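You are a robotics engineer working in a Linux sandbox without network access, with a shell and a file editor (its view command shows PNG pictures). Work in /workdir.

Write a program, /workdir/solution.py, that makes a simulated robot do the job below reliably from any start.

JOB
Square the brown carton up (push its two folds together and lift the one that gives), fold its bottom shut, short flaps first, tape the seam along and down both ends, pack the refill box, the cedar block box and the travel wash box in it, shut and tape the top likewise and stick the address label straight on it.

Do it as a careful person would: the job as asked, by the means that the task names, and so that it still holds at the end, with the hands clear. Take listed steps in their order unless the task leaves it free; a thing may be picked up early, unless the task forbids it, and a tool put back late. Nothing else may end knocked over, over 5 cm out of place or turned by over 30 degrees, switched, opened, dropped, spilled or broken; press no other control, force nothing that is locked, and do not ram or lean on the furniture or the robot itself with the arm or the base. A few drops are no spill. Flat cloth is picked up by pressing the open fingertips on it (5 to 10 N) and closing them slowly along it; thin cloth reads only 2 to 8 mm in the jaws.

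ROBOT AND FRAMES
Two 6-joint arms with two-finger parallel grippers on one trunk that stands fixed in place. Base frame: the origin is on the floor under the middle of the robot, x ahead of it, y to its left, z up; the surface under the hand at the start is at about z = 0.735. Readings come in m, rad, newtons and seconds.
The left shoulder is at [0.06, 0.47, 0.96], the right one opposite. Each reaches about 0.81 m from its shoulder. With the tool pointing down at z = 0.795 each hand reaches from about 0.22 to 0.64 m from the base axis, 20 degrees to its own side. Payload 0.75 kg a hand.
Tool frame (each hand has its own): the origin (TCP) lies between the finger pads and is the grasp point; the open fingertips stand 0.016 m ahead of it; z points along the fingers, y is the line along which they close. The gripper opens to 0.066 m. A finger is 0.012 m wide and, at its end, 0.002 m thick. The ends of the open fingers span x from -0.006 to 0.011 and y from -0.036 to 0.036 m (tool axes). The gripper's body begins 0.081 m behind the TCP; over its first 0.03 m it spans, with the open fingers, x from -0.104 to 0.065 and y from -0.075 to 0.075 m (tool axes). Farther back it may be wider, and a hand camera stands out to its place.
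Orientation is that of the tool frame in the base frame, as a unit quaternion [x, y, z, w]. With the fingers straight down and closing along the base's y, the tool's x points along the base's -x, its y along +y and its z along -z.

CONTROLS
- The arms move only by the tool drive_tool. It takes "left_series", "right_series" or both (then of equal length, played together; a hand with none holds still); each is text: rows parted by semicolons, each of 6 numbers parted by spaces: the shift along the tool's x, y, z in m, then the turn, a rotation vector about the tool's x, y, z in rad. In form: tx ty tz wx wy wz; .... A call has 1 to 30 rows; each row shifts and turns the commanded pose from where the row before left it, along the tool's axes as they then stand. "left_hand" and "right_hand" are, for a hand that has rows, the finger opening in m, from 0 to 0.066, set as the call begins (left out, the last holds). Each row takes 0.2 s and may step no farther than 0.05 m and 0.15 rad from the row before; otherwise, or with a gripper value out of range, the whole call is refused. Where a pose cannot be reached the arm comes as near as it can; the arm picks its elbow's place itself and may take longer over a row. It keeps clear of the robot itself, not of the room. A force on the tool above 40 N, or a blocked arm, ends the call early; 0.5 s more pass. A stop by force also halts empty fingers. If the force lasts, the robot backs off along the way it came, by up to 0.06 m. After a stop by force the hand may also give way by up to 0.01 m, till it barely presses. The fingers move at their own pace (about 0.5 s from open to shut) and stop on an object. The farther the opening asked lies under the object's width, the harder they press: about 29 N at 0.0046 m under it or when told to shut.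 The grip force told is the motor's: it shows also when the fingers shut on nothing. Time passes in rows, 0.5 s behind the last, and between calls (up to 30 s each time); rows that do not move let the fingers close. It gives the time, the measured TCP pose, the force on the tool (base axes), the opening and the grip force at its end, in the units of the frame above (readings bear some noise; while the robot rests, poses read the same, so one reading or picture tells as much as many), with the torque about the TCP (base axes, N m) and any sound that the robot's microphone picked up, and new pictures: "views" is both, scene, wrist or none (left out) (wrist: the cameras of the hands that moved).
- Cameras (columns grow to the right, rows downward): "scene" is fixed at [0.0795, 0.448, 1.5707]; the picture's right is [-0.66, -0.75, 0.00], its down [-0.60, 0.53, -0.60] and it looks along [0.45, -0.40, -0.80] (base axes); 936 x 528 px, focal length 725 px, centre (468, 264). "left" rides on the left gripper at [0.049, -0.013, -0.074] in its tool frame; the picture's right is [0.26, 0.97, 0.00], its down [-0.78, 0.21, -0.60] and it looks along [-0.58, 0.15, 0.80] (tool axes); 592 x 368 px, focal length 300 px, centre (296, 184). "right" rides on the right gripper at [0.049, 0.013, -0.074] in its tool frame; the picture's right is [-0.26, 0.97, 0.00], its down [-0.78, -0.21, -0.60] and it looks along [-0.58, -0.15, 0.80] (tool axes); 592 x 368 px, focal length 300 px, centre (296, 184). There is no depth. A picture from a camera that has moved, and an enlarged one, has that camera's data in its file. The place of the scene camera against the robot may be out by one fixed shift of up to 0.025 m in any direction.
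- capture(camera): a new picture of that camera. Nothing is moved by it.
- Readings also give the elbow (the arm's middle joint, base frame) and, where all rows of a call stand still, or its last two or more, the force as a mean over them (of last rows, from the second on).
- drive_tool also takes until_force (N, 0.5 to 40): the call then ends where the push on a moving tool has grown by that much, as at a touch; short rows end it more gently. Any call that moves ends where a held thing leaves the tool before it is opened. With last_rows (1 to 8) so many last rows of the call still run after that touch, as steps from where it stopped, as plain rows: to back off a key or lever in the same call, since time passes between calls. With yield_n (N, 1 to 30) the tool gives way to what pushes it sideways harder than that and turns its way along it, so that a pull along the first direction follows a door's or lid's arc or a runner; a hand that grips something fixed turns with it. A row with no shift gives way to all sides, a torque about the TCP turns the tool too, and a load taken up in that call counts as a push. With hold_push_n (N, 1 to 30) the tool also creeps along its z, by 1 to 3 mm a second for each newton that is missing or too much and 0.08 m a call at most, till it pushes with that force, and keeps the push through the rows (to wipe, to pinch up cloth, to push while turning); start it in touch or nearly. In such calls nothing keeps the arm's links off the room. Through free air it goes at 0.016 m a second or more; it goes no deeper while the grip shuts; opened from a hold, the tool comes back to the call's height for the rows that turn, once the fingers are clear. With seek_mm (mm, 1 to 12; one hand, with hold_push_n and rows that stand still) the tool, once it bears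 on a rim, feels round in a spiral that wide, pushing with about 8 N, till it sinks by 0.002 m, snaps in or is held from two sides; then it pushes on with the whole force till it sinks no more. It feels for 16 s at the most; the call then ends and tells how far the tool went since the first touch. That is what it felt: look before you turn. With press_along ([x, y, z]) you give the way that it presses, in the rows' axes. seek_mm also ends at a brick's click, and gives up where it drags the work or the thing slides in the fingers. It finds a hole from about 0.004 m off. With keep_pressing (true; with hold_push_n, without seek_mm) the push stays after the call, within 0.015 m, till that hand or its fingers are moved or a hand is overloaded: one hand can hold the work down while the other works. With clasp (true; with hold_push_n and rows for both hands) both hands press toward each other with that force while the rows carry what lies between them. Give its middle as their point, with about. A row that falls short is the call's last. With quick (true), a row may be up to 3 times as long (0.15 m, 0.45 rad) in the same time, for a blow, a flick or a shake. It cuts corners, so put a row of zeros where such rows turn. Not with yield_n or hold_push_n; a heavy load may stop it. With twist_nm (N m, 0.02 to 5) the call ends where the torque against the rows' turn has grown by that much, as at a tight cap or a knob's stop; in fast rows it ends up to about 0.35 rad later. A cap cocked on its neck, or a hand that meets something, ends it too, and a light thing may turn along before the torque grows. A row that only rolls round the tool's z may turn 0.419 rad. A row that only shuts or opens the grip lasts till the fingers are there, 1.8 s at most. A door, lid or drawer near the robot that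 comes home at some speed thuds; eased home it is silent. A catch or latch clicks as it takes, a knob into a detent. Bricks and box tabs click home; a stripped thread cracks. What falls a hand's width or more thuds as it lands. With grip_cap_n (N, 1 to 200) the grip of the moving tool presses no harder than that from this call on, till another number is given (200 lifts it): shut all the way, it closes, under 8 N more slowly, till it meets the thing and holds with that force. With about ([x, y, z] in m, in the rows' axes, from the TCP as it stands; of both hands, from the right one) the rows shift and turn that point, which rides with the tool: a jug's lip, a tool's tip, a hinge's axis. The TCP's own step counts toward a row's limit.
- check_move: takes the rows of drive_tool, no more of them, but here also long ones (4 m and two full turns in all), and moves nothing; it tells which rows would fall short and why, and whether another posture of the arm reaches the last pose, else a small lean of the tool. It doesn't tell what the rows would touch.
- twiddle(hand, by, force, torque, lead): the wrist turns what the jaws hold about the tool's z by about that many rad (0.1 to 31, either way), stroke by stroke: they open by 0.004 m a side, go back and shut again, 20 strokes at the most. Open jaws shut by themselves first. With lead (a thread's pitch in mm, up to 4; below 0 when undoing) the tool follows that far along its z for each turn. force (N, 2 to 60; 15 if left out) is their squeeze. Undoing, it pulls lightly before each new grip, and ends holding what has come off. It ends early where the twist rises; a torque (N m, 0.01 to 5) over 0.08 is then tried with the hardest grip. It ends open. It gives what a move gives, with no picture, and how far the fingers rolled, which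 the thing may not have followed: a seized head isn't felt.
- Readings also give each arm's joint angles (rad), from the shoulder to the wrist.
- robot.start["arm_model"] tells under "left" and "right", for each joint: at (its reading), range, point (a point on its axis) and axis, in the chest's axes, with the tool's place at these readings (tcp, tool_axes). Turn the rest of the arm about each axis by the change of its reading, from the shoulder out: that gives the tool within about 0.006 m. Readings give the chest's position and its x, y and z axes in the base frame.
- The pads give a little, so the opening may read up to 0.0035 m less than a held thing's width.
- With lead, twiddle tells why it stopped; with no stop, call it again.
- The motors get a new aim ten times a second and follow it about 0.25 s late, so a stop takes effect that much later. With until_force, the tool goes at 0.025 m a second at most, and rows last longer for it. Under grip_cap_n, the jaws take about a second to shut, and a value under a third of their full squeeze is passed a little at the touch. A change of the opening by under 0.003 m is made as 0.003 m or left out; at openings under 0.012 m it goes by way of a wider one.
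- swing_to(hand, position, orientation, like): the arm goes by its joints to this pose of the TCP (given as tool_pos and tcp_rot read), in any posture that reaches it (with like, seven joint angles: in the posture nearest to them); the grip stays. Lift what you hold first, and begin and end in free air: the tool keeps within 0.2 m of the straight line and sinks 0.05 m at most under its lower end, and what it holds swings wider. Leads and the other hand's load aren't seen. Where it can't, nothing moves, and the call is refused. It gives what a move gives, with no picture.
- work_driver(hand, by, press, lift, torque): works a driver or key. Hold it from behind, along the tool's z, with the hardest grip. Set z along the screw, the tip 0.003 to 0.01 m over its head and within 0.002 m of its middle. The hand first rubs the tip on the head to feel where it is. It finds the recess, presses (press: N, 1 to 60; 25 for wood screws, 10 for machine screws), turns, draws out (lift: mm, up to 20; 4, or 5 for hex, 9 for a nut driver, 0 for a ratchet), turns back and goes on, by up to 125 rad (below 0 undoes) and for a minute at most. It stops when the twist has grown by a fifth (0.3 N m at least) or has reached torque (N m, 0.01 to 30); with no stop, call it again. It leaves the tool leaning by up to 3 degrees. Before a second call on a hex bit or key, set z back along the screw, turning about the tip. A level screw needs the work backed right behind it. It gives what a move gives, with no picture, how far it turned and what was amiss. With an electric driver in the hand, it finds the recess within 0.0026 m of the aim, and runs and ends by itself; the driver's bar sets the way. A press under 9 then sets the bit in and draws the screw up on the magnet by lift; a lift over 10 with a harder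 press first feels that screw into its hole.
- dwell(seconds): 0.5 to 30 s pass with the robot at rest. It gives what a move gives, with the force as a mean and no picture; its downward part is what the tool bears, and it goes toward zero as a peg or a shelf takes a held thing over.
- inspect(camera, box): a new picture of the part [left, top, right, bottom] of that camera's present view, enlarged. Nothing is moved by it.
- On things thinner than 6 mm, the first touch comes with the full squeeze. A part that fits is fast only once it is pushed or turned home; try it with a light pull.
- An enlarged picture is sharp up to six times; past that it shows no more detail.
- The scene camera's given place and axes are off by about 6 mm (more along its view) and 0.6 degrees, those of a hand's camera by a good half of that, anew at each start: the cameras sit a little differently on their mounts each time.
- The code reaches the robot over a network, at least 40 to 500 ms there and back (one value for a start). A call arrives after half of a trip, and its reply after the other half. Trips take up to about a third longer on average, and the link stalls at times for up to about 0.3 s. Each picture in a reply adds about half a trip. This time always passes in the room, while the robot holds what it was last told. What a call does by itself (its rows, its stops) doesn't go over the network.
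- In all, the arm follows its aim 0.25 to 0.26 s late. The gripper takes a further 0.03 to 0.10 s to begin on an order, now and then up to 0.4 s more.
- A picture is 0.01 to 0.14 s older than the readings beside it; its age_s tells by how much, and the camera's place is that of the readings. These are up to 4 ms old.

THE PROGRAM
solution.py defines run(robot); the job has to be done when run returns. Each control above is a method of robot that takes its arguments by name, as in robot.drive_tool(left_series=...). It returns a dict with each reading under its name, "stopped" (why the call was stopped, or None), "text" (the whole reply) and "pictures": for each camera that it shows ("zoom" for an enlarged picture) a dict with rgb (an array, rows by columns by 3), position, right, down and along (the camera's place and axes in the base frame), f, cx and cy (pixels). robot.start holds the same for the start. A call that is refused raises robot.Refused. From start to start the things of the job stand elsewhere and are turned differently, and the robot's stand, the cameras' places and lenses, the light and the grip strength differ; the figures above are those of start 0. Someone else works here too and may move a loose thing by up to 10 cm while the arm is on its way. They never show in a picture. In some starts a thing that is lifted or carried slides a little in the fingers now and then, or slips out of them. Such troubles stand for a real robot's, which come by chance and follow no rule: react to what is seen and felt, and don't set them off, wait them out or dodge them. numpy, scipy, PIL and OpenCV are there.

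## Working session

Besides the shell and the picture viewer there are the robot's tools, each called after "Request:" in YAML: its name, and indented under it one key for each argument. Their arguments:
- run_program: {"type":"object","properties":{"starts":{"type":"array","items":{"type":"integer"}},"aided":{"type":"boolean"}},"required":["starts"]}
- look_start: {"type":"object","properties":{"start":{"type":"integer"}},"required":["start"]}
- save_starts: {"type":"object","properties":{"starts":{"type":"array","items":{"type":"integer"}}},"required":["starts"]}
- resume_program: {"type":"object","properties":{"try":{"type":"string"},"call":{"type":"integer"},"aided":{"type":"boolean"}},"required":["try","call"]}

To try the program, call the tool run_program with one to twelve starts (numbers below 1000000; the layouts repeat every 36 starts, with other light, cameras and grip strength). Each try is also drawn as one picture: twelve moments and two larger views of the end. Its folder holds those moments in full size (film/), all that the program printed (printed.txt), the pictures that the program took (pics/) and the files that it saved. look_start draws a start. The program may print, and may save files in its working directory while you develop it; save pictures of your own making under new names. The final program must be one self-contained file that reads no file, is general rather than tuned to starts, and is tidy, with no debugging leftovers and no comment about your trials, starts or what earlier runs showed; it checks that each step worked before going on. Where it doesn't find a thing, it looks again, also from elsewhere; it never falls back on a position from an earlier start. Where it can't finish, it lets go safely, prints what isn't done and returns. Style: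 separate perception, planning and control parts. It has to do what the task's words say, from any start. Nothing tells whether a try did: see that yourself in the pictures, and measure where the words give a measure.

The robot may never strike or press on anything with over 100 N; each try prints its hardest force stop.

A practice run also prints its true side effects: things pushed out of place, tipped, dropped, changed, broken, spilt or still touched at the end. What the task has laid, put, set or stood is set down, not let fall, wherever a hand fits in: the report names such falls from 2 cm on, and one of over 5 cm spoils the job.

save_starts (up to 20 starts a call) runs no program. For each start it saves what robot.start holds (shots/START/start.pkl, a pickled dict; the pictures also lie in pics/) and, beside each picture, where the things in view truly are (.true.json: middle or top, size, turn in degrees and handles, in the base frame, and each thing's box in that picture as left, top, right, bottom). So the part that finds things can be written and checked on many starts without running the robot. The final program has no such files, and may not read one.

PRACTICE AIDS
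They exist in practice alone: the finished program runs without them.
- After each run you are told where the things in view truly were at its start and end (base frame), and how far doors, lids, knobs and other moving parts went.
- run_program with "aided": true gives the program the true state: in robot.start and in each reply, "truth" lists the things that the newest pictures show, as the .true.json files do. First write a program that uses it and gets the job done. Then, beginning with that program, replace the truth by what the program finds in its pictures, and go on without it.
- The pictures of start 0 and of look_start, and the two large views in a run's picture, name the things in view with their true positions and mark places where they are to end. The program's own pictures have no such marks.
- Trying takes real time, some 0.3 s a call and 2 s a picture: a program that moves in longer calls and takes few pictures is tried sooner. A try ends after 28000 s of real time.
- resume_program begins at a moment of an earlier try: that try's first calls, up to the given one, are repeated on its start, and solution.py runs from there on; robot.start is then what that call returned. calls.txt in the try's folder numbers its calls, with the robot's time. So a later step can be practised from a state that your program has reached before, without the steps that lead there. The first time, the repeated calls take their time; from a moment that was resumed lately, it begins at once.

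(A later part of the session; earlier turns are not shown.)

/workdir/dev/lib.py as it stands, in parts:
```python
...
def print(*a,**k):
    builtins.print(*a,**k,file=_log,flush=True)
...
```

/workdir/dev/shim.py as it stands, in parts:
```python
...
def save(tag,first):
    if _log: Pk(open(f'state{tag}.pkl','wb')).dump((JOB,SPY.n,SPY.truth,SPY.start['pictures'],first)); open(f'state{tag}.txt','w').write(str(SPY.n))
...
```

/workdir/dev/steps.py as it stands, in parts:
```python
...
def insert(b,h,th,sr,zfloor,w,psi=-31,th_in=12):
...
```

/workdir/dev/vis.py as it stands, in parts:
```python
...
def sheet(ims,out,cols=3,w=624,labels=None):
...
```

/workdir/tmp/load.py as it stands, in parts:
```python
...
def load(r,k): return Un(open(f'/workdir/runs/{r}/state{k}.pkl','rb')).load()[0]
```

Request:
run_program:
  starts: [361,362,363,364,367,368,370,373,378,379,381,385]
  aided: false

```text
start 361: the program ran to its end; ended at 1644 s after 938 calls; force stops 0; side effects: none; picture: runs/100_start361/film.png
truly, at the start (base frame, m): refill box middle [0.334, 0.327, 0.755], turned 2.0 degrees; brown carton inside top [0.363, 0.083, 0.813], turned -59.0 degrees; cedar block box middle [0.446, 0.408, 0.75], turned 69.0 degrees; travel wash box middle [0.589, 0.246, 0.752], turned -179.0 degrees; address label middle [0.614, -0.292, 0.81], turned -104.0 degrees; brown carton back bottom flap middle [0.402, -0.069, 0.746], turned to 0.0 degrees (shut 90.0, open 0.0); brown carton left top flap middle [0.483, 0.194, 0.743], turned to 0.0 degrees (shut 90.0, open 0.0); brown carton front bottom flap middle [0.325, 0.06, 0.737], turned to 0.0 degrees (shut 90.0, open 0.0); brown carton back wall middle [0.491, -0.016, 0.746], turned to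 178.0 degrees (shut 90.0, open 0.0); brown carton left bottom flap middle [0.311, 0.092, 0.743], turned to 0.0 degrees (shut 90.0, open 0.0); brown carton front top flap middle [0.504, 0.166, 0.737], turned to 0.0 degrees (shut 90.0, open 0.0); brown carton left wall middle [0.397, 0.143, 0.743], turned to 2.0 degrees (shut 90.0, open 0.0); brown carton back top flap middle [0.58, 0.037, 0.746], turned to 0.0 degrees (shut 90.0, open 0.0); red tape gun middle [0.429, -0.348, 0.764], turned -72.0 degrees; label feeder middle [0.639, -0.298, 0.772], turned -104.0 degrees
truly, at the end (base frame, m): brown carton middle [0.307, -0.067, 0.802], turned 147.0 degrees; address label middle [0.329, -0.035, 0.87], turned 57.0 degrees; red tape gun middle [0.426, -0.353, 0.764], turned -73.0 degrees
truly, parts that move: brown carton back bottom flap turns from 90 (shut) to 0 (open) degrees: 0 at the start, -10 to 90.4 on the way, 90 at the end; brown carton left top flap turns from 90 (shut) to 0 (open) degrees: 0 at the start, 0 to 160.4 on the way, 92.4 at the end; brown carton front bottom flap turns from 90 (shut) to 0 (open) degrees: 0 at the start, -3.5 to 90.4 on the way, 90 at the end; brown carton back wall turns from 90 (shut) to 0 (open) degrees: 178 at the start, 45 to 178 on the way, 92.5 at the end; brown carton left bottom flap turns from 90 (shut) to 0 (open) degrees: 0 at the start, 0 to 158.1 on the way, 89.7 at the end; brown carton front top flap turns from 90 (shut) to 0 (open) degrees: 0 at the start, -6.7 to 90.4 on the way, 90.4 at the end; brown carton left wall turns from 90 (shut) to 0 (open) degrees: 2 at the start, 2 to 135 on the way, 87.5 at the end; brown carton back top flap turns from 90 (shut) to 0 (open) degrees: 0 at the start, -1.8 to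 90.3 on the way, 90.3 at the end
The carton is packed, taped and labelled.

start 362: the program ran to its end; ended at 1630 s after 895 calls; force stops 0; side effects: none; picture: runs/100_start362/film.png
truly, at the start (base frame, m): brown carton middle [0.354, 0.11, 0.737], turned -89.0 degrees; refill box middle [0.558, 0.393, 0.755], turned -79.0 degrees; brown carton inside top [0.294, 0.109, 0.813], turned -89.0 degrees; cedar block box middle [0.608, 0.094, 0.75], turned 36.0 degrees; travel wash box middle [0.43, 0.308, 0.752], turned -75.0 degrees; address label middle [0.626, -0.293, 0.81], turned -125.0 degrees; brown carton left top flap middle [0.453, 0.147, 0.743], turned to 0.0 degrees (shut 90.0, open 0.0); brown carton left wall middle [0.353, 0.145, 0.743], turned to 2.0 degrees (shut 90.0, open 0.0); brown carton front top flap middle [0.458, 0.112, 0.737], turned to 0.0 degrees (shut 90.0, open 0.0); brown carton back bottom flap middle [0.253, -0.042, 0.746], turned to 0.0 degrees (shut 90.0, open 0.0); brown carton back wall middle [0.357, -0.04, 0.746], turned to 178.0 degrees (shut 90.0, open 0.0); brown carton left bottom flap middle [0.253, 0.143, 0.743], turned to 0.0 degrees (shut 90.0, open 0.0); brown carton front bottom flap middle [0.25, 0.108, 0.737], turned to 0.0 degrees (shut 90.0, open 0.0); brown carton back top flap middle [0.461, -0.038, 0.746], turned to 0.0 degrees (shut 90.0, open 0.0); red tape gun middle [0.4, -0.307, 0.764], turned -75.0 degrees
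truly, at the end (base frame, m): brown carton middle [0.316, -0.065, 0.802], turned 147.0 degrees; address label middle [0.337, -0.026, 0.87], turned 57.0 degrees; red tape gun middle [0.386, -0.309, 0.764], turned -75.0 degrees
truly, parts that move: brown carton left top flap turns from 90 (shut) to 0 (open) degrees: 0 at the start, 0 to 158.9 on the way, 91.5 at the end; brown carton left wall turns from 90 (shut) to 0 (open) degrees: 2 at the start, 2 to 135 on the way, 87.4 at the end; brown carton front top flap turns from 90 (shut) to 0 (open) degrees: 0 at the start, -4.8 to 90.4 on the way, 90.3 at the end; brown carton back bottom flap turns from 90 (shut) to 0 (open) degrees: 0 at the start, -10 to 90.4 on the way, 90 at the end; brown carton back wall turns from 90 (shut) to 0 (open) degrees: 178 at the start, 45 to 178 on the way, 92.6 at the end; brown carton left bottom flap turns from 90 (shut) to 0 (open) degrees: 0 at the start, 0 to 158.2 on the way, 89.7 at the end; brown carton front bottom flap turns from 90 (shut) to 0 (open) degrees: 0 at the start, -4.1 to 90.4 on the way, 90 at the end; brown carton back top flap turns from 90 (shut) to 0 (open) degrees: 0 at the start, -1 to 90.4 on the way, 90.3 at the end
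The carton is packed, taped and labelled.

start 363: the program ran to its end; ended at 1384 s after 822 calls; force stops 0; side effects: none; picture: runs/100_start363/film.png
truly, at the start (base frame, m): brown carton middle [0.467, -0.033, 0.737], turned -88.0 degrees; refill box middle [0.303, 0.239, 0.755], turned 87.0 degrees; brown carton inside top [0.407, -0.036, 0.813], turned -88.0 degrees; cedar block box middle [0.451, 0.149, 0.75], turned -60.0 degrees; travel wash box middle [0.451, 0.295, 0.752], turned 74.0 degrees; address label middle [0.555, -0.4, 0.81], turned -96.0 degrees; brown carton back bottom flap middle [0.369, -0.187, 0.746], turned to 0.0 degrees (shut 90.0, open 0.0); brown carton front bottom flap middle [0.363, -0.037, 0.737], turned to 0.0 degrees (shut 90.0, open 0.0); brown carton left bottom flap middle [0.366, -0.002, 0.743], turned to 0.0 degrees (shut 90.0, open 0.0); brown carton back wall middle [0.473, -0.183, 0.746], turned to 178.0 degrees (shut 90.0, open 0.0); brown carton left wall middle [0.466, 0.002, 0.743], turned to 2.0 degrees (shut 90.0, open 0.0); brown carton back top flap middle [0.576, -0.179, 0.746], turned to 0.0 degrees (shut 90.0, open 0.0); brown carton front top flap middle [0.571, -0.03, 0.737], turned to 0.0 degrees (shut 90.0, open 0.0); brown carton left top flap middle [0.565, 0.005, 0.743], turned to 0.0 degrees (shut 90.0, open 0.0); red tape gun middle [0.386, -0.456, 0.764], turned -72.0 degrees
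truly, at the end (base frame, m): brown carton middle [0.312, -0.067, 0.802], turned 147.0 degrees; address label middle [0.335, -0.034, 0.87], turned 57.0 degrees; red tape gun middle [0.382, -0.46, 0.764], turned -73.0 degrees
truly, parts that move: brown carton back bottom flap turns from 90 (shut) to 0 (open) degrees: 0 at the start, -9.8 to 90.4 on the way, 90 at the end; brown carton front bottom flap turns from 90 (shut) to 0 (open) degrees: 0 at the start, -3 to 90.4 on the way, 90 at the end; brown carton left bottom flap turns from 90 (shut) to 0 (open) degrees: 0 at the start, 0 to 159.8 on the way, 89.7 at the end; brown carton back wall turns from 90 (shut) to 0 (open) degrees: 178 at the start, 45 to 178 on the way, 92.3 at the end; brown carton left wall turns from 90 (shut) to 0 (open) degrees: 2 at the start, 2 to 135 on the way, 87.7 at the end; brown carton back top flap turns from 90 (shut) to 0 (open) degrees: 0 at the start, -1.3 to 90.4 on the way, 90.2 at the end; brown carton front top flap turns from 90 (shut) to 0 (open) degrees: 0 at the start, -6.5 to 90.4 on the way, 90.4 at the end; brown carton left top flap turns from 90 (shut) to 0 (open) degrees: 0 at the start, 0 to 160.3 on the way, 92.8 at the end
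The carton is packed, taped and labelled.

start 364: the program ran to its end; ended at 1492 s after 814 calls; force stops 0; side effects: none; picture: runs/100_start364/film.png
truly, at the start (base frame, m): refill box middle [0.385, 0.213, 0.755], turned -78.0 degrees; brown carton inside top [0.288, -0.033, 0.813], turned -67.0 degrees; cedar block box middle [0.576, 0.217, 0.75], turned -126.0 degrees; travel wash box middle [0.606, -0.084, 0.752], turned 91.0 degrees; address label middle [0.592, -0.392, 0.81], turned -115.0 degrees; brown carton left top flap middle [0.421, 0.062, 0.743], turned to 0.0 degrees (shut 90.0, open 0.0); brown carton back wall middle [0.402, -0.147, 0.746], turned to 178.0 degrees (shut 90.0, open 0.0); brown carton back bottom flap middle [0.306, -0.188, 0.746], turned to 0.0 degrees (shut 90.0, open 0.0); brown carton front top flap middle [0.438, 0.031, 0.737], turned to 0.0 degrees (shut 90.0, open 0.0); brown carton left wall middle [0.329, 0.023, 0.743], turned to 2.0 degrees (shut 90.0, open 0.0); brown carton back top flap middle [0.497, -0.106, 0.746], turned to 0.0 degrees (shut 90.0, open 0.0); red tape gun middle [0.348, -0.438, 0.764], turned -69.0 degrees; brown carton left bottom flap middle [0.237, -0.017, 0.743], turned to 0.0 degrees (shut 90.0, open 0.0); label feeder middle [0.616, -0.403, 0.772], turned -115.0 degrees; brown carton front bottom flap middle [0.247, -0.05, 0.737], turned to 0.0 degrees (shut 90.0, open 0.0); carton leaflet middle [0.76, -0.054, 0.868], turned -92.0 degrees
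truly, at the end (base frame, m): brown carton middle [0.321, -0.066, 0.802], turned 147.0 degrees; address label middle [0.348, -0.028, 0.871], turned 56.0 degrees; red tape gun middle [0.346, -0.44, 0.764], turned -69.0 degrees; lip balm middle [0.455, 0.82, 0.766], turned -90.0 degrees
truly, parts that move: brown carton left top flap turns from 90 (shut) to 0 (open) degrees: 0 at the start, 0 to 157.2 on the way, 91.9 at the end; brown carton back wall turns from 90 (shut) to 0 (open) degrees: 178 at the start, 45 to 178 on the way, 92.6 at the end; brown carton back bottom flap turns from 90 (shut) to 0 (open) degrees: 0 at the start, -8.9 to 90.4 on the way, 90 at the end; brown carton front top flap turns from 90 (shut) to 0 (open) degrees: 0 at the start, -6.9 to 90.4 on the way, 90.3 at the end; brown carton left wall turns from 90 (shut) to 0 (open) degrees: 2 at the start, 2 to 135 on the way, 87.4 at the end; brown carton back top flap turns from 90 (shut) to 0 (open) degrees: 0 at the start, -1.6 to 90.1 on the way, 90.1 at the end; brown carton left bottom flap turns from 90 (shut) to 0 (open) degrees: 0 at the start, 0 to 157.3 on the way, 89.7 at the end; brown carton front bottom flap turns from 90 (shut) to 0 (open) degrees: 0 at the start, -2.8 to 90.4 on the way, 90 at the end
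The carton is packed, taped and labelled.

start 367: the program ran to its end; ended at 1953 s after 997 calls; force stops 0; side effects: none; picture: runs/100_start367/film.png
truly, at the start (base frame, m): brown carton middle [0.451, -0.023, 0.737], turned -115.0 degrees; refill box middle [0.34, 0.256, 0.755], turned -158.0 degrees; brown carton inside top [0.397, 0.002, 0.813], turned -115.0 degrees; cedar block box middle [0.551, 0.169, 0.75], turned -77.0 degrees; travel wash box middle [0.469, 0.323, 0.752], turned -28.0 degrees; address label middle [0.681, -0.37, 0.81], turned -81.0 degrees; brown carton left bottom flap middle [0.375, 0.051, 0.743], turned to 0.0 degrees (shut 90.0, open 0.0); brown carton back bottom flap middle [0.293, -0.115, 0.746], turned to 0.0 degrees (shut 90.0, open 0.0); brown carton back wall middle [0.387, -0.159, 0.746], turned to 178.0 degrees (shut 90.0, open 0.0); brown carton front bottom flap middle [0.357, 0.021, 0.737], turned to 0.0 degrees (shut 90.0, open 0.0); brown carton left wall middle [0.466, 0.008, 0.743], turned to 2.0 degrees (shut 90.0, open 0.0); brown carton back top flap middle [0.481, -0.203, 0.746], turned to 0.0 degrees (shut 90.0, open 0.0); brown carton left top flap middle [0.556, -0.034, 0.743], turned to 0.0 degrees (shut 90.0, open 0.0); brown carton front top flap middle [0.545, -0.068, 0.737], turned to 0.0 degrees (shut 90.0, open 0.0); red tape gun middle [0.451, -0.433, 0.764], turned -75.0 degrees; carton leaflet middle [0.767, 0.015, 0.868], turned -109.0 degrees
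truly, at the end (base frame, m): brown carton middle [0.322, -0.073, 0.802], turned 148.0 degrees; address label middle [0.349, -0.033, 0.87], turned 57.0 degrees; red tape gun middle [0.453, -0.44, 0.764], turned -75.0 degrees
truly, parts that move: brown carton left bottom flap turns from 90 (shut) to 0 (open) degrees: 0 at the start, 0 to 157.4 on the way, 89.7 at the end; brown carton back bottom flap turns from 90 (shut) to 0 (open) degrees: 0 at the start, -8.7 to 90.4 on the way, 90 at the end; brown carton back wall turns from 90 (shut) to 0 (open) degrees: 178 at the start, 45 to 178 on the way, 92.6 at the end; brown carton front bottom flap turns from 90 (shut) to 0 (open) degrees: 0 at the start, -1.8 to 90.5 on the way, 90 at the end; brown carton left wall turns from 90 (shut) to 0 (open) degrees: 2 at the start, 2 to 135 on the way, 87.4 at the end; brown carton back top flap turns from 90 (shut) to 0 (open) degrees: 0 at the start, -1 to 90.4 on the way, 90.3 at the end; brown carton left top flap turns from 90 (shut) to 0 (open) degrees: 0 at the start, 0 to 157.9 on the way, 93.1 at the end; brown carton front top flap turns from 90 (shut) to 0 (open) degrees: 0 at the start, -4.1 to 90.4 on the way, 90.3 at the end
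The carton is packed, taped and labelled.

start 368: the program ran to its end; ended at 1505 s after 843 calls; force stops 0; side effects: none; picture: runs/100_start368/film.png
truly, at the start (base frame, m): brown carton middle [0.342, 0.102, 0.737], turned -100.0 degrees; refill box middle [0.396, 0.3, 0.755], turned -101.0 degrees; brown carton inside top [0.284, 0.112, 0.813], turned -100.0 degrees; cedar block box middle [0.498, 0.458, 0.75], turned 78.0 degrees; travel wash box middle [0.591, 0.258, 0.752], turned 100.0 degrees; address label middle [0.608, -0.273, 0.81], turned -63.0 degrees; brown carton back wall middle [0.318, -0.046, 0.746], turned to 178.0 degrees (shut 90.0, open 0.0); brown carton back bottom flap middle [0.215, -0.029, 0.746], turned to 0.0 degrees (shut 90.0, open 0.0); brown carton right bottom flap middle [0.213, -0.064, 0.739], turned to -0.0 degrees (shut 90.0, open 0.0); brown carton back top flap middle [0.42, -0.063, 0.746], turned to 0.0 degrees (shut 90.0, open 0.0); brown carton left wall middle [0.348, 0.136, 0.743], turned to 2.0 degrees (shut 90.0, open 0.0); brown carton front bottom flap middle [0.24, 0.119, 0.737], turned to 0.0 degrees (shut 90.0, open 0.0); brown carton left bottom flap middle [0.25, 0.153, 0.743], turned to 0.0 degrees (shut 90.0, open 0.0); brown carton left top flap middle [0.447, 0.12, 0.743], turned to 0.0 degrees (shut 90.0, open 0.0); brown carton front top flap middle [0.445, 0.085, 0.737], turned to 0.0 degrees (shut 90.0, open 0.0); red tape gun middle [0.34, -0.355, 0.764], turned -72.0 degrees
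truly, at the end (base frame, m): brown carton middle [0.319, -0.069, 0.802], turned 148.0 degrees; address label middle [0.341, -0.031, 0.87], turned 58.0 degrees; red tape gun middle [0.335, -0.358, 0.764], turned -72.0 degrees
truly, parts that move: brown carton back wall turns from 90 (shut) to 0 (open) degrees: 178 at the start, 45 to 178 on the way, 92.6 at the end; brown carton back bottom flap turns from 90 (shut) to 0 (open) degrees: 0 at the start, -10.1 to 90.4 on the way, 90 at the end; brown carton right bottom flap turns from 90 (shut) to 0 (open) degrees: -0 at the start, -0 to 160.1 on the way, 89.7 at the end; brown carton back top flap turns from 90 (shut) to 0 (open) degrees: 0 at the start, -1 to 90.4 on the way, 90.2 at the end; brown carton left wall turns from 90 (shut) to 0 (open) degrees: 2 at the start, 2 to 135 on the way, 87.4 at the end; brown carton front bottom flap turns from 90 (shut) to 0 (open) degrees: 0 at the start, -3.9 to 90.4 on the way, 90 at the end; brown carton left bottom flap turns from 90 (shut) to 0 (open) degrees: 0 at the start, 0 to 159.7 on the way, 89.7 at the end; brown carton left top flap turns from 90 (shut) to 0 (open) degrees: 0 at the start, 0 to 158.4 on the way, 92.7 at the end
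The carton is packed, taped and labelled.

start 370: the program ran to its end; ended at 1396 s after 802 calls; force stops 0; side effects: none; picture: runs/100_start370/film.png
truly, at the start (base frame, m): brown carton middle [0.367, 0.169, 0.737], turned -100.0 degrees; refill box middle [0.337, 0.421, 0.755], turned -104.0 degrees; brown carton inside top [0.309, 0.179, 0.813], turned -100.0 degrees; cedar block box middle [0.532, 0.396, 0.75], turned 35.0 degrees; travel wash box middle [0.575, 0.246, 0.752], turned -93.0 degrees; address label middle [0.507, -0.23, 0.81], turned -106.0 degrees; brown carton back wall middle [0.342, 0.021, 0.746], turned to 178.0 degrees (shut 90.0, open 0.0); brown carton back bottom flap middle [0.24, 0.039, 0.746], turned to 0.0 degrees (shut 90.0, open 0.0); brown carton back top flap middle [0.444, 0.003, 0.746], turned to 0.0 degrees (shut 90.0, open 0.0); brown carton front bottom flap middle [0.265, 0.187, 0.737], turned to 0.0 degrees (shut 90.0, open 0.0); brown carton left wall middle [0.373, 0.203, 0.743], turned to 2.0 degrees (shut 90.0, open 0.0); brown carton left bottom flap middle [0.275, 0.221, 0.743], turned to 0.0 degrees (shut 90.0, open 0.0); brown carton front top flap middle [0.47, 0.151, 0.737], turned to 0.0 degrees (shut 90.0, open 0.0); brown carton left top flap middle [0.472, 0.186, 0.743], turned to 0.0 degrees (shut 90.0, open 0.0); label feeder middle [0.532, -0.237, 0.772], turned -106.0 degrees; red tape gun middle [0.34, -0.337, 0.764], turned -73.0 degrees
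truly, at the end (base frame, m): brown carton middle [0.317, -0.064, 0.802], turned 147.0 degrees; address label middle [0.343, -0.023, 0.87], turned 56.0 degrees; red tape gun middle [0.341, -0.336, 0.764], turned -73.0 degrees
truly, parts that move: brown carton back wall turns from 90 (shut) to 0 (open) degrees: 178 at the start, 45 to 178 on the way, 92.4 at the end; brown carton back bottom flap turns from 90 (shut) to 0 (open) degrees: 0 at the start, -9.7 to 90.4 on the way, 90 at the end; brown carton back top flap turns from 90 (shut) to 0 (open) degrees: 0 at the start, -0.6 to 90.4 on the way, 90.3 at the end; brown carton front bottom flap turns from 90 (shut) to 0 (open) degrees: 0 at the start, -2.9 to 90.4 on the way, 90 at the end; brown carton left wall turns from 90 (shut) to 0 (open) degrees: 2 at the start, 2 to 135 on the way, 87.6 at the end; brown carton left bottom flap turns from 90 (shut) to 0 (open) degrees: 0 at the start, 0 to 157.8 on the way, 89.7 at the end; brown carton front top flap turns from 90 (shut) to 0 (open) degrees: 0 at the start, -4.8 to 90.4 on the way, 90.3 at the end; brown carton left top flap turns from 90 (shut) to 0 (open) degrees: 0 at the start, 0 to 157.5 on the way, 92.6 at the end
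The carton is packed, taped and labelled.

start 373: the program ran to its end; ended at 1541 s after 778 calls; force stops 0; side effects: none; picture: runs/100_start373/film.png
truly, at the start (base frame, m): brown carton middle [0.42, 0.026, 0.737], turned -83.0 degrees; refill box middle [0.402, 0.252, 0.755], turned 75.0 degrees; brown carton inside top [0.361, 0.019, 0.813], turned -83.0 degrees; cedar block box middle [0.427, 0.393, 0.75], turned 76.0 degrees; travel wash box middle [0.578, 0.211, 0.752], turned 111.0 degrees; address label middle [0.586, -0.34, 0.81], turned -63.0 degrees; brown carton left wall middle [0.416, 0.061, 0.743], turned to 2.0 degrees (shut 90.0, open 0.0); brown carton left bottom flap middle [0.317, 0.049, 0.743], turned to 0.0 degrees (shut 90.0, open 0.0); brown carton back bottom flap middle [0.335, -0.135, 0.746], turned to 0.0 degrees (shut 90.0, open 0.0); brown carton front bottom flap middle [0.317, 0.014, 0.737], turned to 0.0 degrees (shut 90.0, open 0.0); brown carton left top flap middle [0.515, 0.073, 0.743], turned to 0.0 degrees (shut 90.0, open 0.0); brown carton back wall middle [0.438, -0.123, 0.746], turned to 178.0 degrees (shut 90.0, open 0.0); brown carton front top flap middle [0.523, 0.038, 0.737], turned to 0.0 degrees (shut 90.0, open 0.0); brown carton back top flap middle [0.541, -0.111, 0.746], turned to 0.0 degrees (shut 90.0, open 0.0); red tape gun middle [0.376, -0.367, 0.764], turned -62.0 degrees
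truly, at the end (base frame, m): brown carton middle [0.326, -0.069, 0.802], turned 148.0 degrees; address label middle [0.35, -0.033, 0.871], turned 58.0 degrees; red tape gun middle [0.374, -0.37, 0.764], turned -61.0 degrees
truly, parts that move: brown carton left wall turns from 90 (shut) to 0 (open) degrees: 2 at the start, 2 to 135 on the way, 87.5 at the end; brown carton left bottom flap turns from 90 (shut) to 0 (open) degrees: 0 at the start, 0 to 158.2 on the way, 89.7 at the end; brown carton back bottom flap turns from 90 (shut) to 0 (open) degrees: 0 at the start, -8.2 to 90.4 on the way, 90 at the end; brown carton front bottom flap turns from 90 (shut) to 0 (open) degrees: 0 at the start, -2.6 to 90.4 on the way, 90 at the end; brown carton left top flap turns from 90 (shut) to 0 (open) degrees: 0 at the start, 0 to 156.3 on the way, 90.9 at the end; brown carton back wall turns from 90 (shut) to 0 (open) degrees: 178 at the start, 45 to 178 on the way, 92.5 at the end; brown carton front top flap turns from 90 (shut) to 0 (open) degrees: 0 at the start, -4.9 to 90.4 on the way, 90.3 at the end; brown carton back top flap turns from 90 (shut) to 0 (open) degrees: 0 at the start, -0.9 to 90.4 on the way, 90.3 at the end
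The carton is packed, taped and labelled.

start 378: the program ran to its end; ended at 1389 s after 894 calls; force stops 0; side effects: none; picture: runs/100_start378/film.png
truly, at the start (base frame, m): brown carton middle [0.43, 0.067, 0.737], turned -91.0 degrees; refill box middle [0.335, 0.24, 0.755], turned 161.0 degrees; brown carton inside top [0.37, 0.068, 0.813], turned -91.0 degrees; cedar block box middle [0.472, 0.239, 0.75], turned 98.0 degrees; travel wash box middle [0.537, 0.355, 0.752], turned 81.0 degrees; address label middle [0.58, -0.292, 0.81], turned -67.0 degrees; brown carton back bottom flap middle [0.324, -0.082, 0.746], turned to 0.0 degrees (shut 90.0, open 0.0); brown carton back wall middle [0.428, -0.083, 0.746], turned to 178.0 degrees (shut 90.0, open 0.0); brown carton front bottom flap middle [0.326, 0.068, 0.737], turned to 0.0 degrees (shut 90.0, open 0.0); brown carton left bottom flap middle [0.33, 0.103, 0.743], turned to 0.0 degrees (shut 90.0, open 0.0); brown carton left wall middle [0.43, 0.102, 0.743], turned to 2.0 degrees (shut 90.0, open 0.0); brown carton back top flap middle [0.532, -0.084, 0.746], turned to 0.0 degrees (shut 90.0, open 0.0); brown carton left top flap middle [0.53, 0.101, 0.743], turned to 0.0 degrees (shut 90.0, open 0.0); brown carton front top flap middle [0.533, 0.066, 0.737], turned to 0.0 degrees (shut 90.0, open 0.0)
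truly, at the end (base frame, m): brown carton middle [0.31, -0.066, 0.802], turned 144.0 degrees; address label middle [0.337, -0.03, 0.87], turned 54.0 degrees; red tape gun middle [0.401, -0.396, 0.764], turned -76.0 degrees
truly, parts that move: brown carton back bottom flap turns from 90 (shut) to 0 (open) degrees: 0 at the start, -10.1 to 90.4 on the way, 90 at the end; brown carton back wall turns from 90 (shut) to 0 (open) degrees: 178 at the start, 45 to 178 on the way, 92.5 at the end; brown carton front bottom flap turns from 90 (shut) to 0 (open) degrees: 0 at the start, -2.5 to 90.4 on the way, 90 at the end; brown carton left bottom flap turns from 90 (shut) to 0 (open) degrees: 0 at the start, 0 to 158.5 on the way, 89.7 at the end; brown carton left wall turns from 90 (shut) to 0 (open) degrees: 2 at the start, 2 to 135 on the way, 87.5 at the end; brown carton back top flap turns from 90 (shut) to 0 (open) degrees: 0 at the start, -2 to 90.4 on the way, 90.3 at the end; brown carton left top flap turns from 90 (shut) to 0 (open) degrees: 0 at the start, 0 to 159.6 on the way, 92.5 at the end; brown carton front top flap turns from 90 (shut) to 0 (open) degrees: 0 at the start, -5.3 to 90.4 on the way, 90.4 at the end
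The carton is packed, taped and labelled.

start 379: the program ran to its end; ended at 1571 s after 806 calls; force stops 0; side effects: none; picture: runs/100_start379/film.png
truly, at the start (base frame, m): brown carton middle [0.369, 0.004, 0.737], turned -66.0 degrees; refill box middle [0.346, 0.313, 0.755], turned -72.0 degrees; cedar block box middle [0.453, 0.318, 0.75], turned -54.0 degrees; travel wash box middle [0.586, 0.024, 0.752], turned -86.0 degrees; address label middle [0.596, -0.401, 0.81], turned -74.0 degrees; brown carton back bottom flap middle [0.334, -0.175, 0.746], turned to 0.0 degrees (shut 90.0, open 0.0); brown carton back wall middle [0.429, -0.133, 0.746], turned to 178.0 degrees (shut 90.0, open 0.0); brown carton front bottom flap middle [0.274, -0.038, 0.737], turned to 0.0 degrees (shut 90.0, open 0.0); brown carton left bottom flap middle [0.264, -0.004, 0.744], turned to 0.0 degrees (shut 90.0, open 0.0); brown carton left wall middle [0.355, 0.036, 0.744], turned to 2.0 degrees (shut 90.0, open 0.0); brown carton left top flap middle [0.447, 0.076, 0.744], turned to 0.0 degrees (shut 90.0, open 0.0); brown carton back top flap middle [0.524, -0.092, 0.746], turned to 0.0 degrees (shut 90.0, open 0.0); brown carton front top flap middle [0.464, 0.046, 0.737], turned to 0.0 degrees (shut 90.0, open 0.0); red tape gun middle [0.429, -0.415, 0.764], turned -79.0 degrees
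truly, at the end (base frame, m): brown carton middle [0.315, -0.065, 0.802], turned 148.0 degrees; address label middle [0.336, -0.025, 0.87], turned 58.0 degrees; red tape gun middle [0.431, -0.417, 0.764], turned -78.0 degrees
truly, parts that move: brown carton back bottom flap turns from 90 (shut) to 0 (open) degrees: 0 at the start, -9 to 90.4 on the way, 90 at the end; brown carton back wall turns from 90 (shut) to 0 (open) degrees: 178 at the start, 45 to 178 on the way, 92.6 at the end; brown carton front bottom flap turns from 90 (shut) to 0 (open) degrees: 0 at the start, -1.5 to 90.4 on the way, 90 at the end; brown carton left bottom flap turns from 90 (shut) to 0 (open) degrees: 0 at the start, 0 to 158.9 on the way, 89.7 at the end; brown carton left wall turns from 90 (shut) to 0 (open) degrees: 2 at the start, 2 to 135 on the way, 87.4 at the end; brown carton left top flap turns from 90 (shut) to 0 (open) degrees: 0 at the start, 0 to 158.9 on the way, 92.4 at the end; brown carton back top flap turns from 90 (shut) to 0 (open) degrees: 0 at the start, -1 to 90.4 on the way, 90.1 at the end; brown carton front top flap turns from 90 (shut) to 0 (open) degrees: 0 at the start, -4.5 to 90.4 on the way, 90.3 at the end
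The carton is packed, taped and labelled.

start 381: the program ran to its end; ended at 1425 s after 870 calls; force stops 0; side effects: none; picture: runs/100_start381/film.png
truly, at the start (base frame, m): brown carton middle [0.424, -0.007, 0.737], turned -104.0 degrees; refill box middle [0.33, 0.354, 0.755], turned 114.0 degrees; brown carton inside top [0.366, 0.007, 0.813], turned -104.0 degrees; cedar block box middle [0.405, 0.22, 0.75], turned -76.0 degrees; travel wash box middle [0.513, 0.255, 0.752], turned -119.0 degrees; address label middle [0.607, -0.374, 0.81], turned -115.0 degrees; brown carton back bottom flap middle [0.286, -0.127, 0.746], turned to 0.0 degrees (shut 90.0, open 0.0); brown carton front bottom flap middle [0.323, 0.018, 0.737], turned to 0.0 degrees (shut 90.0, open 0.0); brown carton back wall middle [0.387, -0.153, 0.746], turned to 178.0 degrees (shut 90.0, open 0.0); brown carton left bottom flap middle [0.335, 0.051, 0.743], turned to 0.0 degrees (shut 90.0, open 0.0); brown carton left wall middle [0.432, 0.027, 0.743], turned to 2.0 degrees (shut 90.0, open 0.0); brown carton back top flap middle [0.488, -0.178, 0.746], turned to 0.0 degrees (shut 90.0, open 0.0); brown carton front top flap middle [0.524, -0.032, 0.737], turned to 0.0 degrees (shut 90.0, open 0.0); brown carton left top flap middle [0.529, 0.003, 0.743], turned to 0.0 degrees (shut 90.0, open 0.0)
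truly, at the end (base frame, m): brown carton middle [0.316, -0.072, 0.802], turned 149.0 degrees; address label middle [0.34, -0.027, 0.87], turned 58.0 degrees; red tape gun middle [0.39, -0.46, 0.764], turned -74.0 degrees
truly, parts that move: brown carton back bottom flap turns from 90 (shut) to 0 (open) degrees: 0 at the start, -9.9 to 90.2 on the way, 90 at the end; brown carton front bottom flap turns from 90 (shut) to 0 (open) degrees: 0 at the start, -4.8 to 90.4 on the way, 90 at the end; brown carton back wall turns from 90 (shut) to 0 (open) degrees: 178 at the start, 45 to 178 on the way, 92.6 at the end; brown carton left bottom flap turns from 90 (shut) to 0 (open) degrees: 0 at the start, 0 to 159.1 on the way, 89.7 at the end; brown carton left wall turns from 90 (shut) to 0 (open) degrees: 2 at the start, 2 to 135 on the way, 87.4 at the end; brown carton back top flap turns from 90 (shut) to 0 (open) degrees: 0 at the start, -1 to 90.3 on the way, 90.3 at the end; brown carton front top flap turns from 90 (shut) to 0 (open) degrees: 0 at the start, -5.7 to 90.4 on the way, 90.3 at the end; brown carton left top flap turns from 90 (shut) to 0 (open) degrees: 0 at the start, 0 to 158.2 on the way, 91.4 at the end
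The carton is packed, taped and labelled.

start 385: the program ran to its end; ended at 1329 s after 723 calls; force stops 0; side effects: none; picture: runs/100_start385/film.png
truly, at the start (base frame, m): brown carton middle [0.404, 0.052, 0.737], turned -79.0 degrees; refill box middle [0.386, 0.324, 0.755], turned 71.0 degrees; brown carton inside top [0.345, 0.041, 0.813], turned -79.0 degrees; cedar block box middle [0.669, 0.176, 0.75], turned -178.0 degrees; travel wash box middle [0.494, 0.258, 0.752], turned 68.0 degrees; address label middle [0.687, -0.377, 0.81], turned -86.0 degrees; brown carton left wall middle [0.397, 0.087, 0.743], turned to 2.0 degrees (shut 90.0, open 0.0); brown carton left bottom flap middle [0.299, 0.068, 0.743], turned to 0.0 degrees (shut 90.0, open 0.0); brown carton left top flap middle [0.495, 0.106, 0.743], turned to 0.0 degrees (shut 90.0, open 0.0); brown carton back bottom flap middle [0.33, -0.115, 0.746], turned to 0.0 degrees (shut 90.0, open 0.0); brown carton front bottom flap middle [0.302, 0.033, 0.737], turned to 0.0 degrees (shut 90.0, open 0.0); brown carton front top flap middle [0.506, 0.072, 0.737], turned to 0.0 degrees (shut 90.0, open 0.0); brown carton back wall middle [0.432, -0.095, 0.746], turned to 178.0 degrees (shut 90.0, open 0.0); brown carton back top flap middle [0.534, -0.075, 0.746], turned to 0.0 degrees (shut 90.0, open 0.0)
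truly, at the end (base frame, m): brown carton middle [0.31, -0.069, 0.802], turned 148.0 degrees; address label middle [0.33, -0.033, 0.87], turned 57.0 degrees; red tape gun middle [0.491, -0.403, 0.764], turned -61.0 degrees
truly, parts that move: brown carton left wall turns from 90 (shut) to 0 (open) degrees: 2 at the start, 2 to 135 on the way, 87.4 at the end; brown carton left bottom flap turns from 90 (shut) to 0 (open) degrees: 0 at the start, 0 to 159.4 on the way, 89.7 at the end; brown carton left top flap turns from 90 (shut) to 0 (open) degrees: 0 at the start, 0 to 160.1 on the way, 92.4 at the end; brown carton back bottom flap turns from 90 (shut) to 0 (open) degrees: 0 at the start, -9.6 to 90.4 on the way, 90 at the end; brown carton front bottom flap turns from 90 (shut) to 0 (open) degrees: 0 at the start, -2.9 to 90.4 on the way, 90 at the end; brown carton front top flap turns from 90 (shut) to 0 (open) degrees: 0 at the start, -5.2 to 90.4 on the way, 90.3 at the end; brown carton back wall turns from 90 (shut) to 0 (open) degrees: 178 at the start, 45 to 178 on the way, 92.6 at the end; brown carton back top flap turns from 90 (shut) to 0 (open) degrees: 0 at the start, -2.9 to 90.4 on the way, 90.3 at the end
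The carton is packed, taped and labelled.
```

```bash
cd /workdir && cp solution.py bak/final_100.py
ls runs/100_start361 runs/100_start361/film; ls runs/100_start361/pics | tail -12; cat tmp/sheet.py
```

```text
runs/100_start361:
calls.txt
film
film.png
pics
printed.txt
solution.py

runs/100_start361/film:
00_0s.png
01_53s.png
02_97s.png
03_146s.png
04_230s.png
05_368s.png
06_583s.png
07_763s.png
08_941s.png
09_1101s.png
10_1358s.png
11_1644s.png
949_left.json
949_left.png
952_right.json
952_right.png
956_right.json
956_right.png
970_zoom.json
970_zoom.png
973_left.json
973_left.png
999_left.json
999_left.png
import sys
from PIL import Image, ImageDraw
def sheet(files,out,cols=3,w=624,labels=None):
    ims=[Image.open(f).convert('RGB') for f in files]
    h=max(int(im.height*w/im.width) for im in ims)
    rows=(len(ims)+cols-1)//cols
    S=Image.new('RGB',(cols*w,rows*h))
    for i,im in enumerate(ims):
        t=im.resize((w,int(im.height*w/im.width)),Image.LANCZOS)
        d=ImageDraw.Draw(t); d.text((4,4),labels[i] if labels else files[i][-28:],fill=(255,255,0))
        S.paste(t,((i%cols)*w,(i//cols)*h))
    S.save(out)
if __name__=='__main__':
    out=sys.argv[1]; cols=int(sys.argv[2]); w=int(sys.argv[3])
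    sheet(sys.argv[4:],out,cols,w)
```

View /workdir/runs/100_start361/film.png

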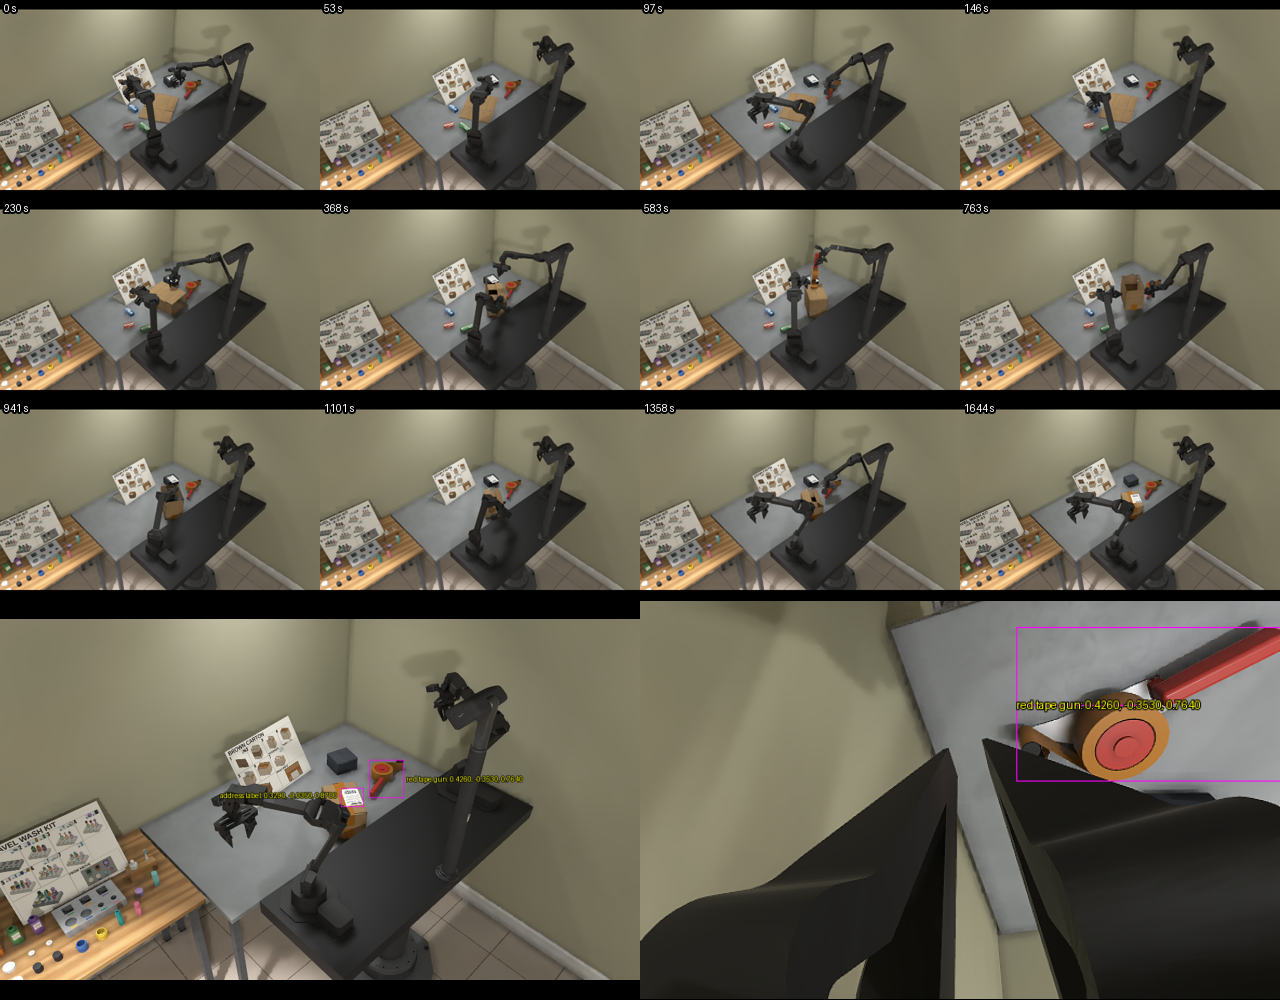

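```bash
cd /workdir && cat > tmp/ends.py <<'E'
import sys,glob,os,re
sys.path.insert(0,'/workdir/tmp'); from sheet import sheet
runs=sorted(glob.glob(f'/workdir/runs/{sys.argv[1]}_start*'))
num=lambda f:int(os.path.basename(f).split('_')[0])
fs=[sorted(glob.glob(r+'/pics/*_left.png'),key=num)[-1] for r in runs]
sheet(fs,'/workdir/tmp/s1.png',3,500,[r.split('start')[-1] for r in runs])
E
python3 tmp/ends.py 100; tail -50 runs/100_start361/calls.txt | cut -c1-100 | head -20
```

```text
889 1549.8 s capture
890 1557.1 s drive_tool
891 1558.1 s drive_tool
892 1559.1 s drive_tool
893 1559.3 s capture
894 1560.5 s drive_tool
895 1561.5 s drive_tool
896 1562.6 s drive_tool
897 1564.1 s drive_tool
898 1565.1 s drive_tool
899 1566.9 s drive_tool
900 1569.2 s drive_tool
901 1572.0 s drive_tool
902 1574.9 s drive_tool
903 1582.3 s drive_tool
904 1585.5 s drive_tool
905 1586.4 s swing_to
906 1586.7 s inspect
907 1593.2 s drive_tool
908 1594.1 s drive_tool
```

View /workdir/tmp/s1.png

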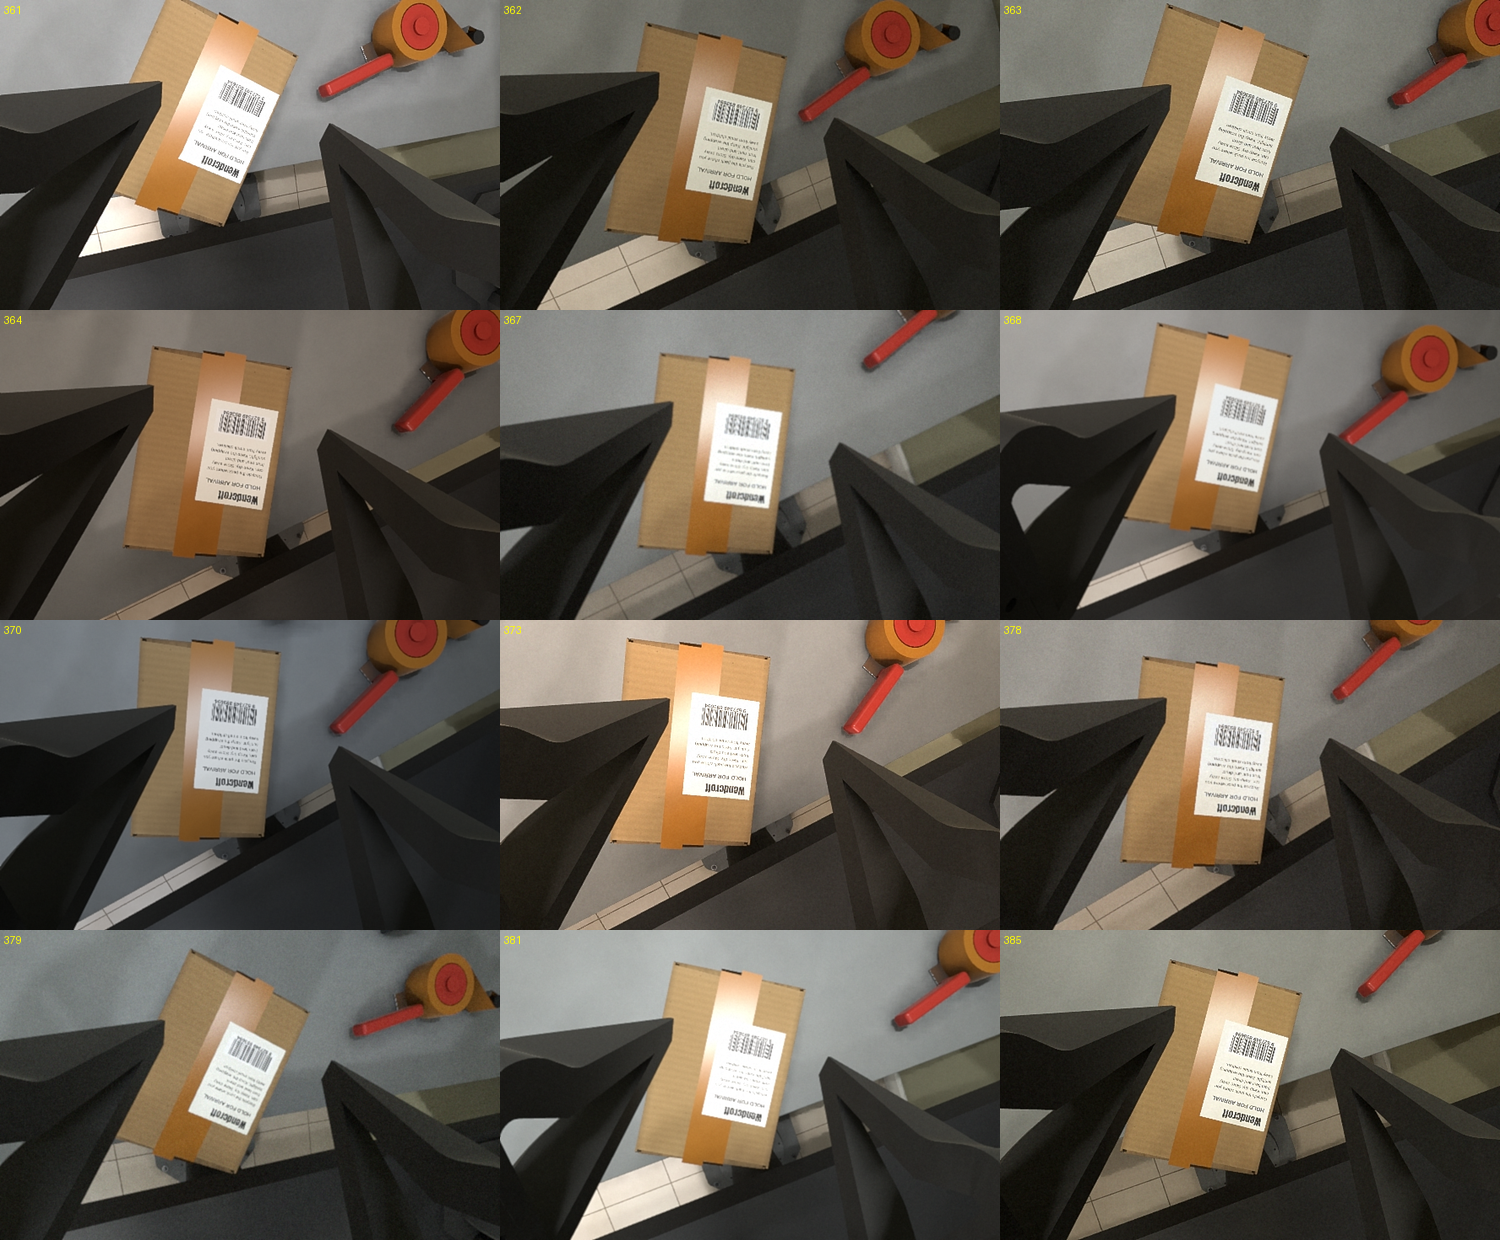

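```bash
cd /workdir && cat > tmp/seams.py <<'E'
import sys,glob,os,re,json,numpy as np
from PIL import Image,ImageDraw
runs=sorted(glob.glob(f'/workdir/runs/{sys.argv[1]}_start*'))
num=lambda f:int(os.path.basename(f).split('_')[0])
al=np.array([np.cos(np.radians(-34)),np.sin(np.radians(-34)),0]); ac=np.array([-al[1],al[0],0])
rows=[]
for r in runs:
    hits=[]
    for f in sorted(glob.glob(r+'/pics/*_left.json')+glob.glob(r+'/pics/*_right.json'),key=num):
        j=json.load(open(f)); j=j.get('camera',j) if isinstance(j.get('camera'),dict) else j
        end=1 if 'right' in f else -1
        p=np.array(j['position'])
        for st,c in (('B',np.array([.345,-.035,.935])),('T',np.array([.355,0,.87]))):
            m=c+end*0.065*al-np.array([0,0,.02]); s=p-m; d=np.linalg.norm(s); want=(end*al+np.array([0,0,1]))/2**.5
            if s@want/d>0.955 and 0.2<d<0.36 and -np.array(j['along'])@s/d>0.85: hits.append((num(f),end,st,s@want/d,f[:-4]+'png',m,j))
    pairs=[(a,b) for a in hits for b in hits if a[1]==1 and b[1]==-1 and a[2]==b[2] and 0<b[0]-a[0]<14]
    if not pairs: print(r,'none'); continue
    last=max(num(f) for f in glob.glob(r+'/pics/*.png'))
    groups={}
    for a,b in pairs: groups.setdefault((a[0],b[0]),[]).append((a,b))
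    keys=sorted(groups); print(r[-3:],last,keys)
    top=keys[-1]; gaps=[k2[0]-k1[0] for k1,k2 in zip(keys,keys[1:])]; bot=keys[int(np.argmax(gaps))] if gaps else top
    row=[]
    for k,st in ((bot,'B'),(top,'T')):
        g=next((g for g in groups[k] if g[0][2]==st),groups[k][0])
        for h in g:
            j=h[6]; v=h[5]-np.array(j['position']); z=v@j['along']; u=j['cx']+j['f']*(v@j['right'])/z; w=j['cy']+j['f']*(v@j['down'])/z
            im=Image.open(h[4]).convert('RGB').crop((int(u-125),int(w-115),int(u+125),int(w+135))).resize((200,200),Image.LANCZOS)
            ImageDraw.Draw(im).text((3,3),f'{r[-3:]} {st} {h[0]}',fill=(255,255,0)); row.append(im)
    rows.append(row)
S=Image.new('RGB',(1600,200*((len(rows)+1)//2)))
for i,row in enumerate(rows):
    for k,im in enumerate(row): S.paste(im,((i%2)*800+k*200,(i//2)*200))
S.save('/workdir/tmp/s1.png')
E
python3 tmp/seams.py 100
```

```text
361 1000 [(445, 453), (942, 949)]
362 954 [(490, 499), (886, 893)]
363 882 [(386, 394), (806, 814), (821, 828)]
364 876 [(445, 452), (818, 825)]
367 1059 [(436, 444), (812, 819), (827, 834), (827, 837), (1004, 1011)]
368 901 [(462, 470), (839, 846)]
370 861 [(394, 402), (799, 807)]
373 839 [(398, 406), (780, 788)]
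378 953 [(389, 397), (404, 412), (404, 415), (526, 533), (540, 548), (895, 903)]
379 869 [(422, 429), (804, 811)]
381 930 [(492, 499), (870, 878)]
385 781 [(363, 370), (724, 731)]
```

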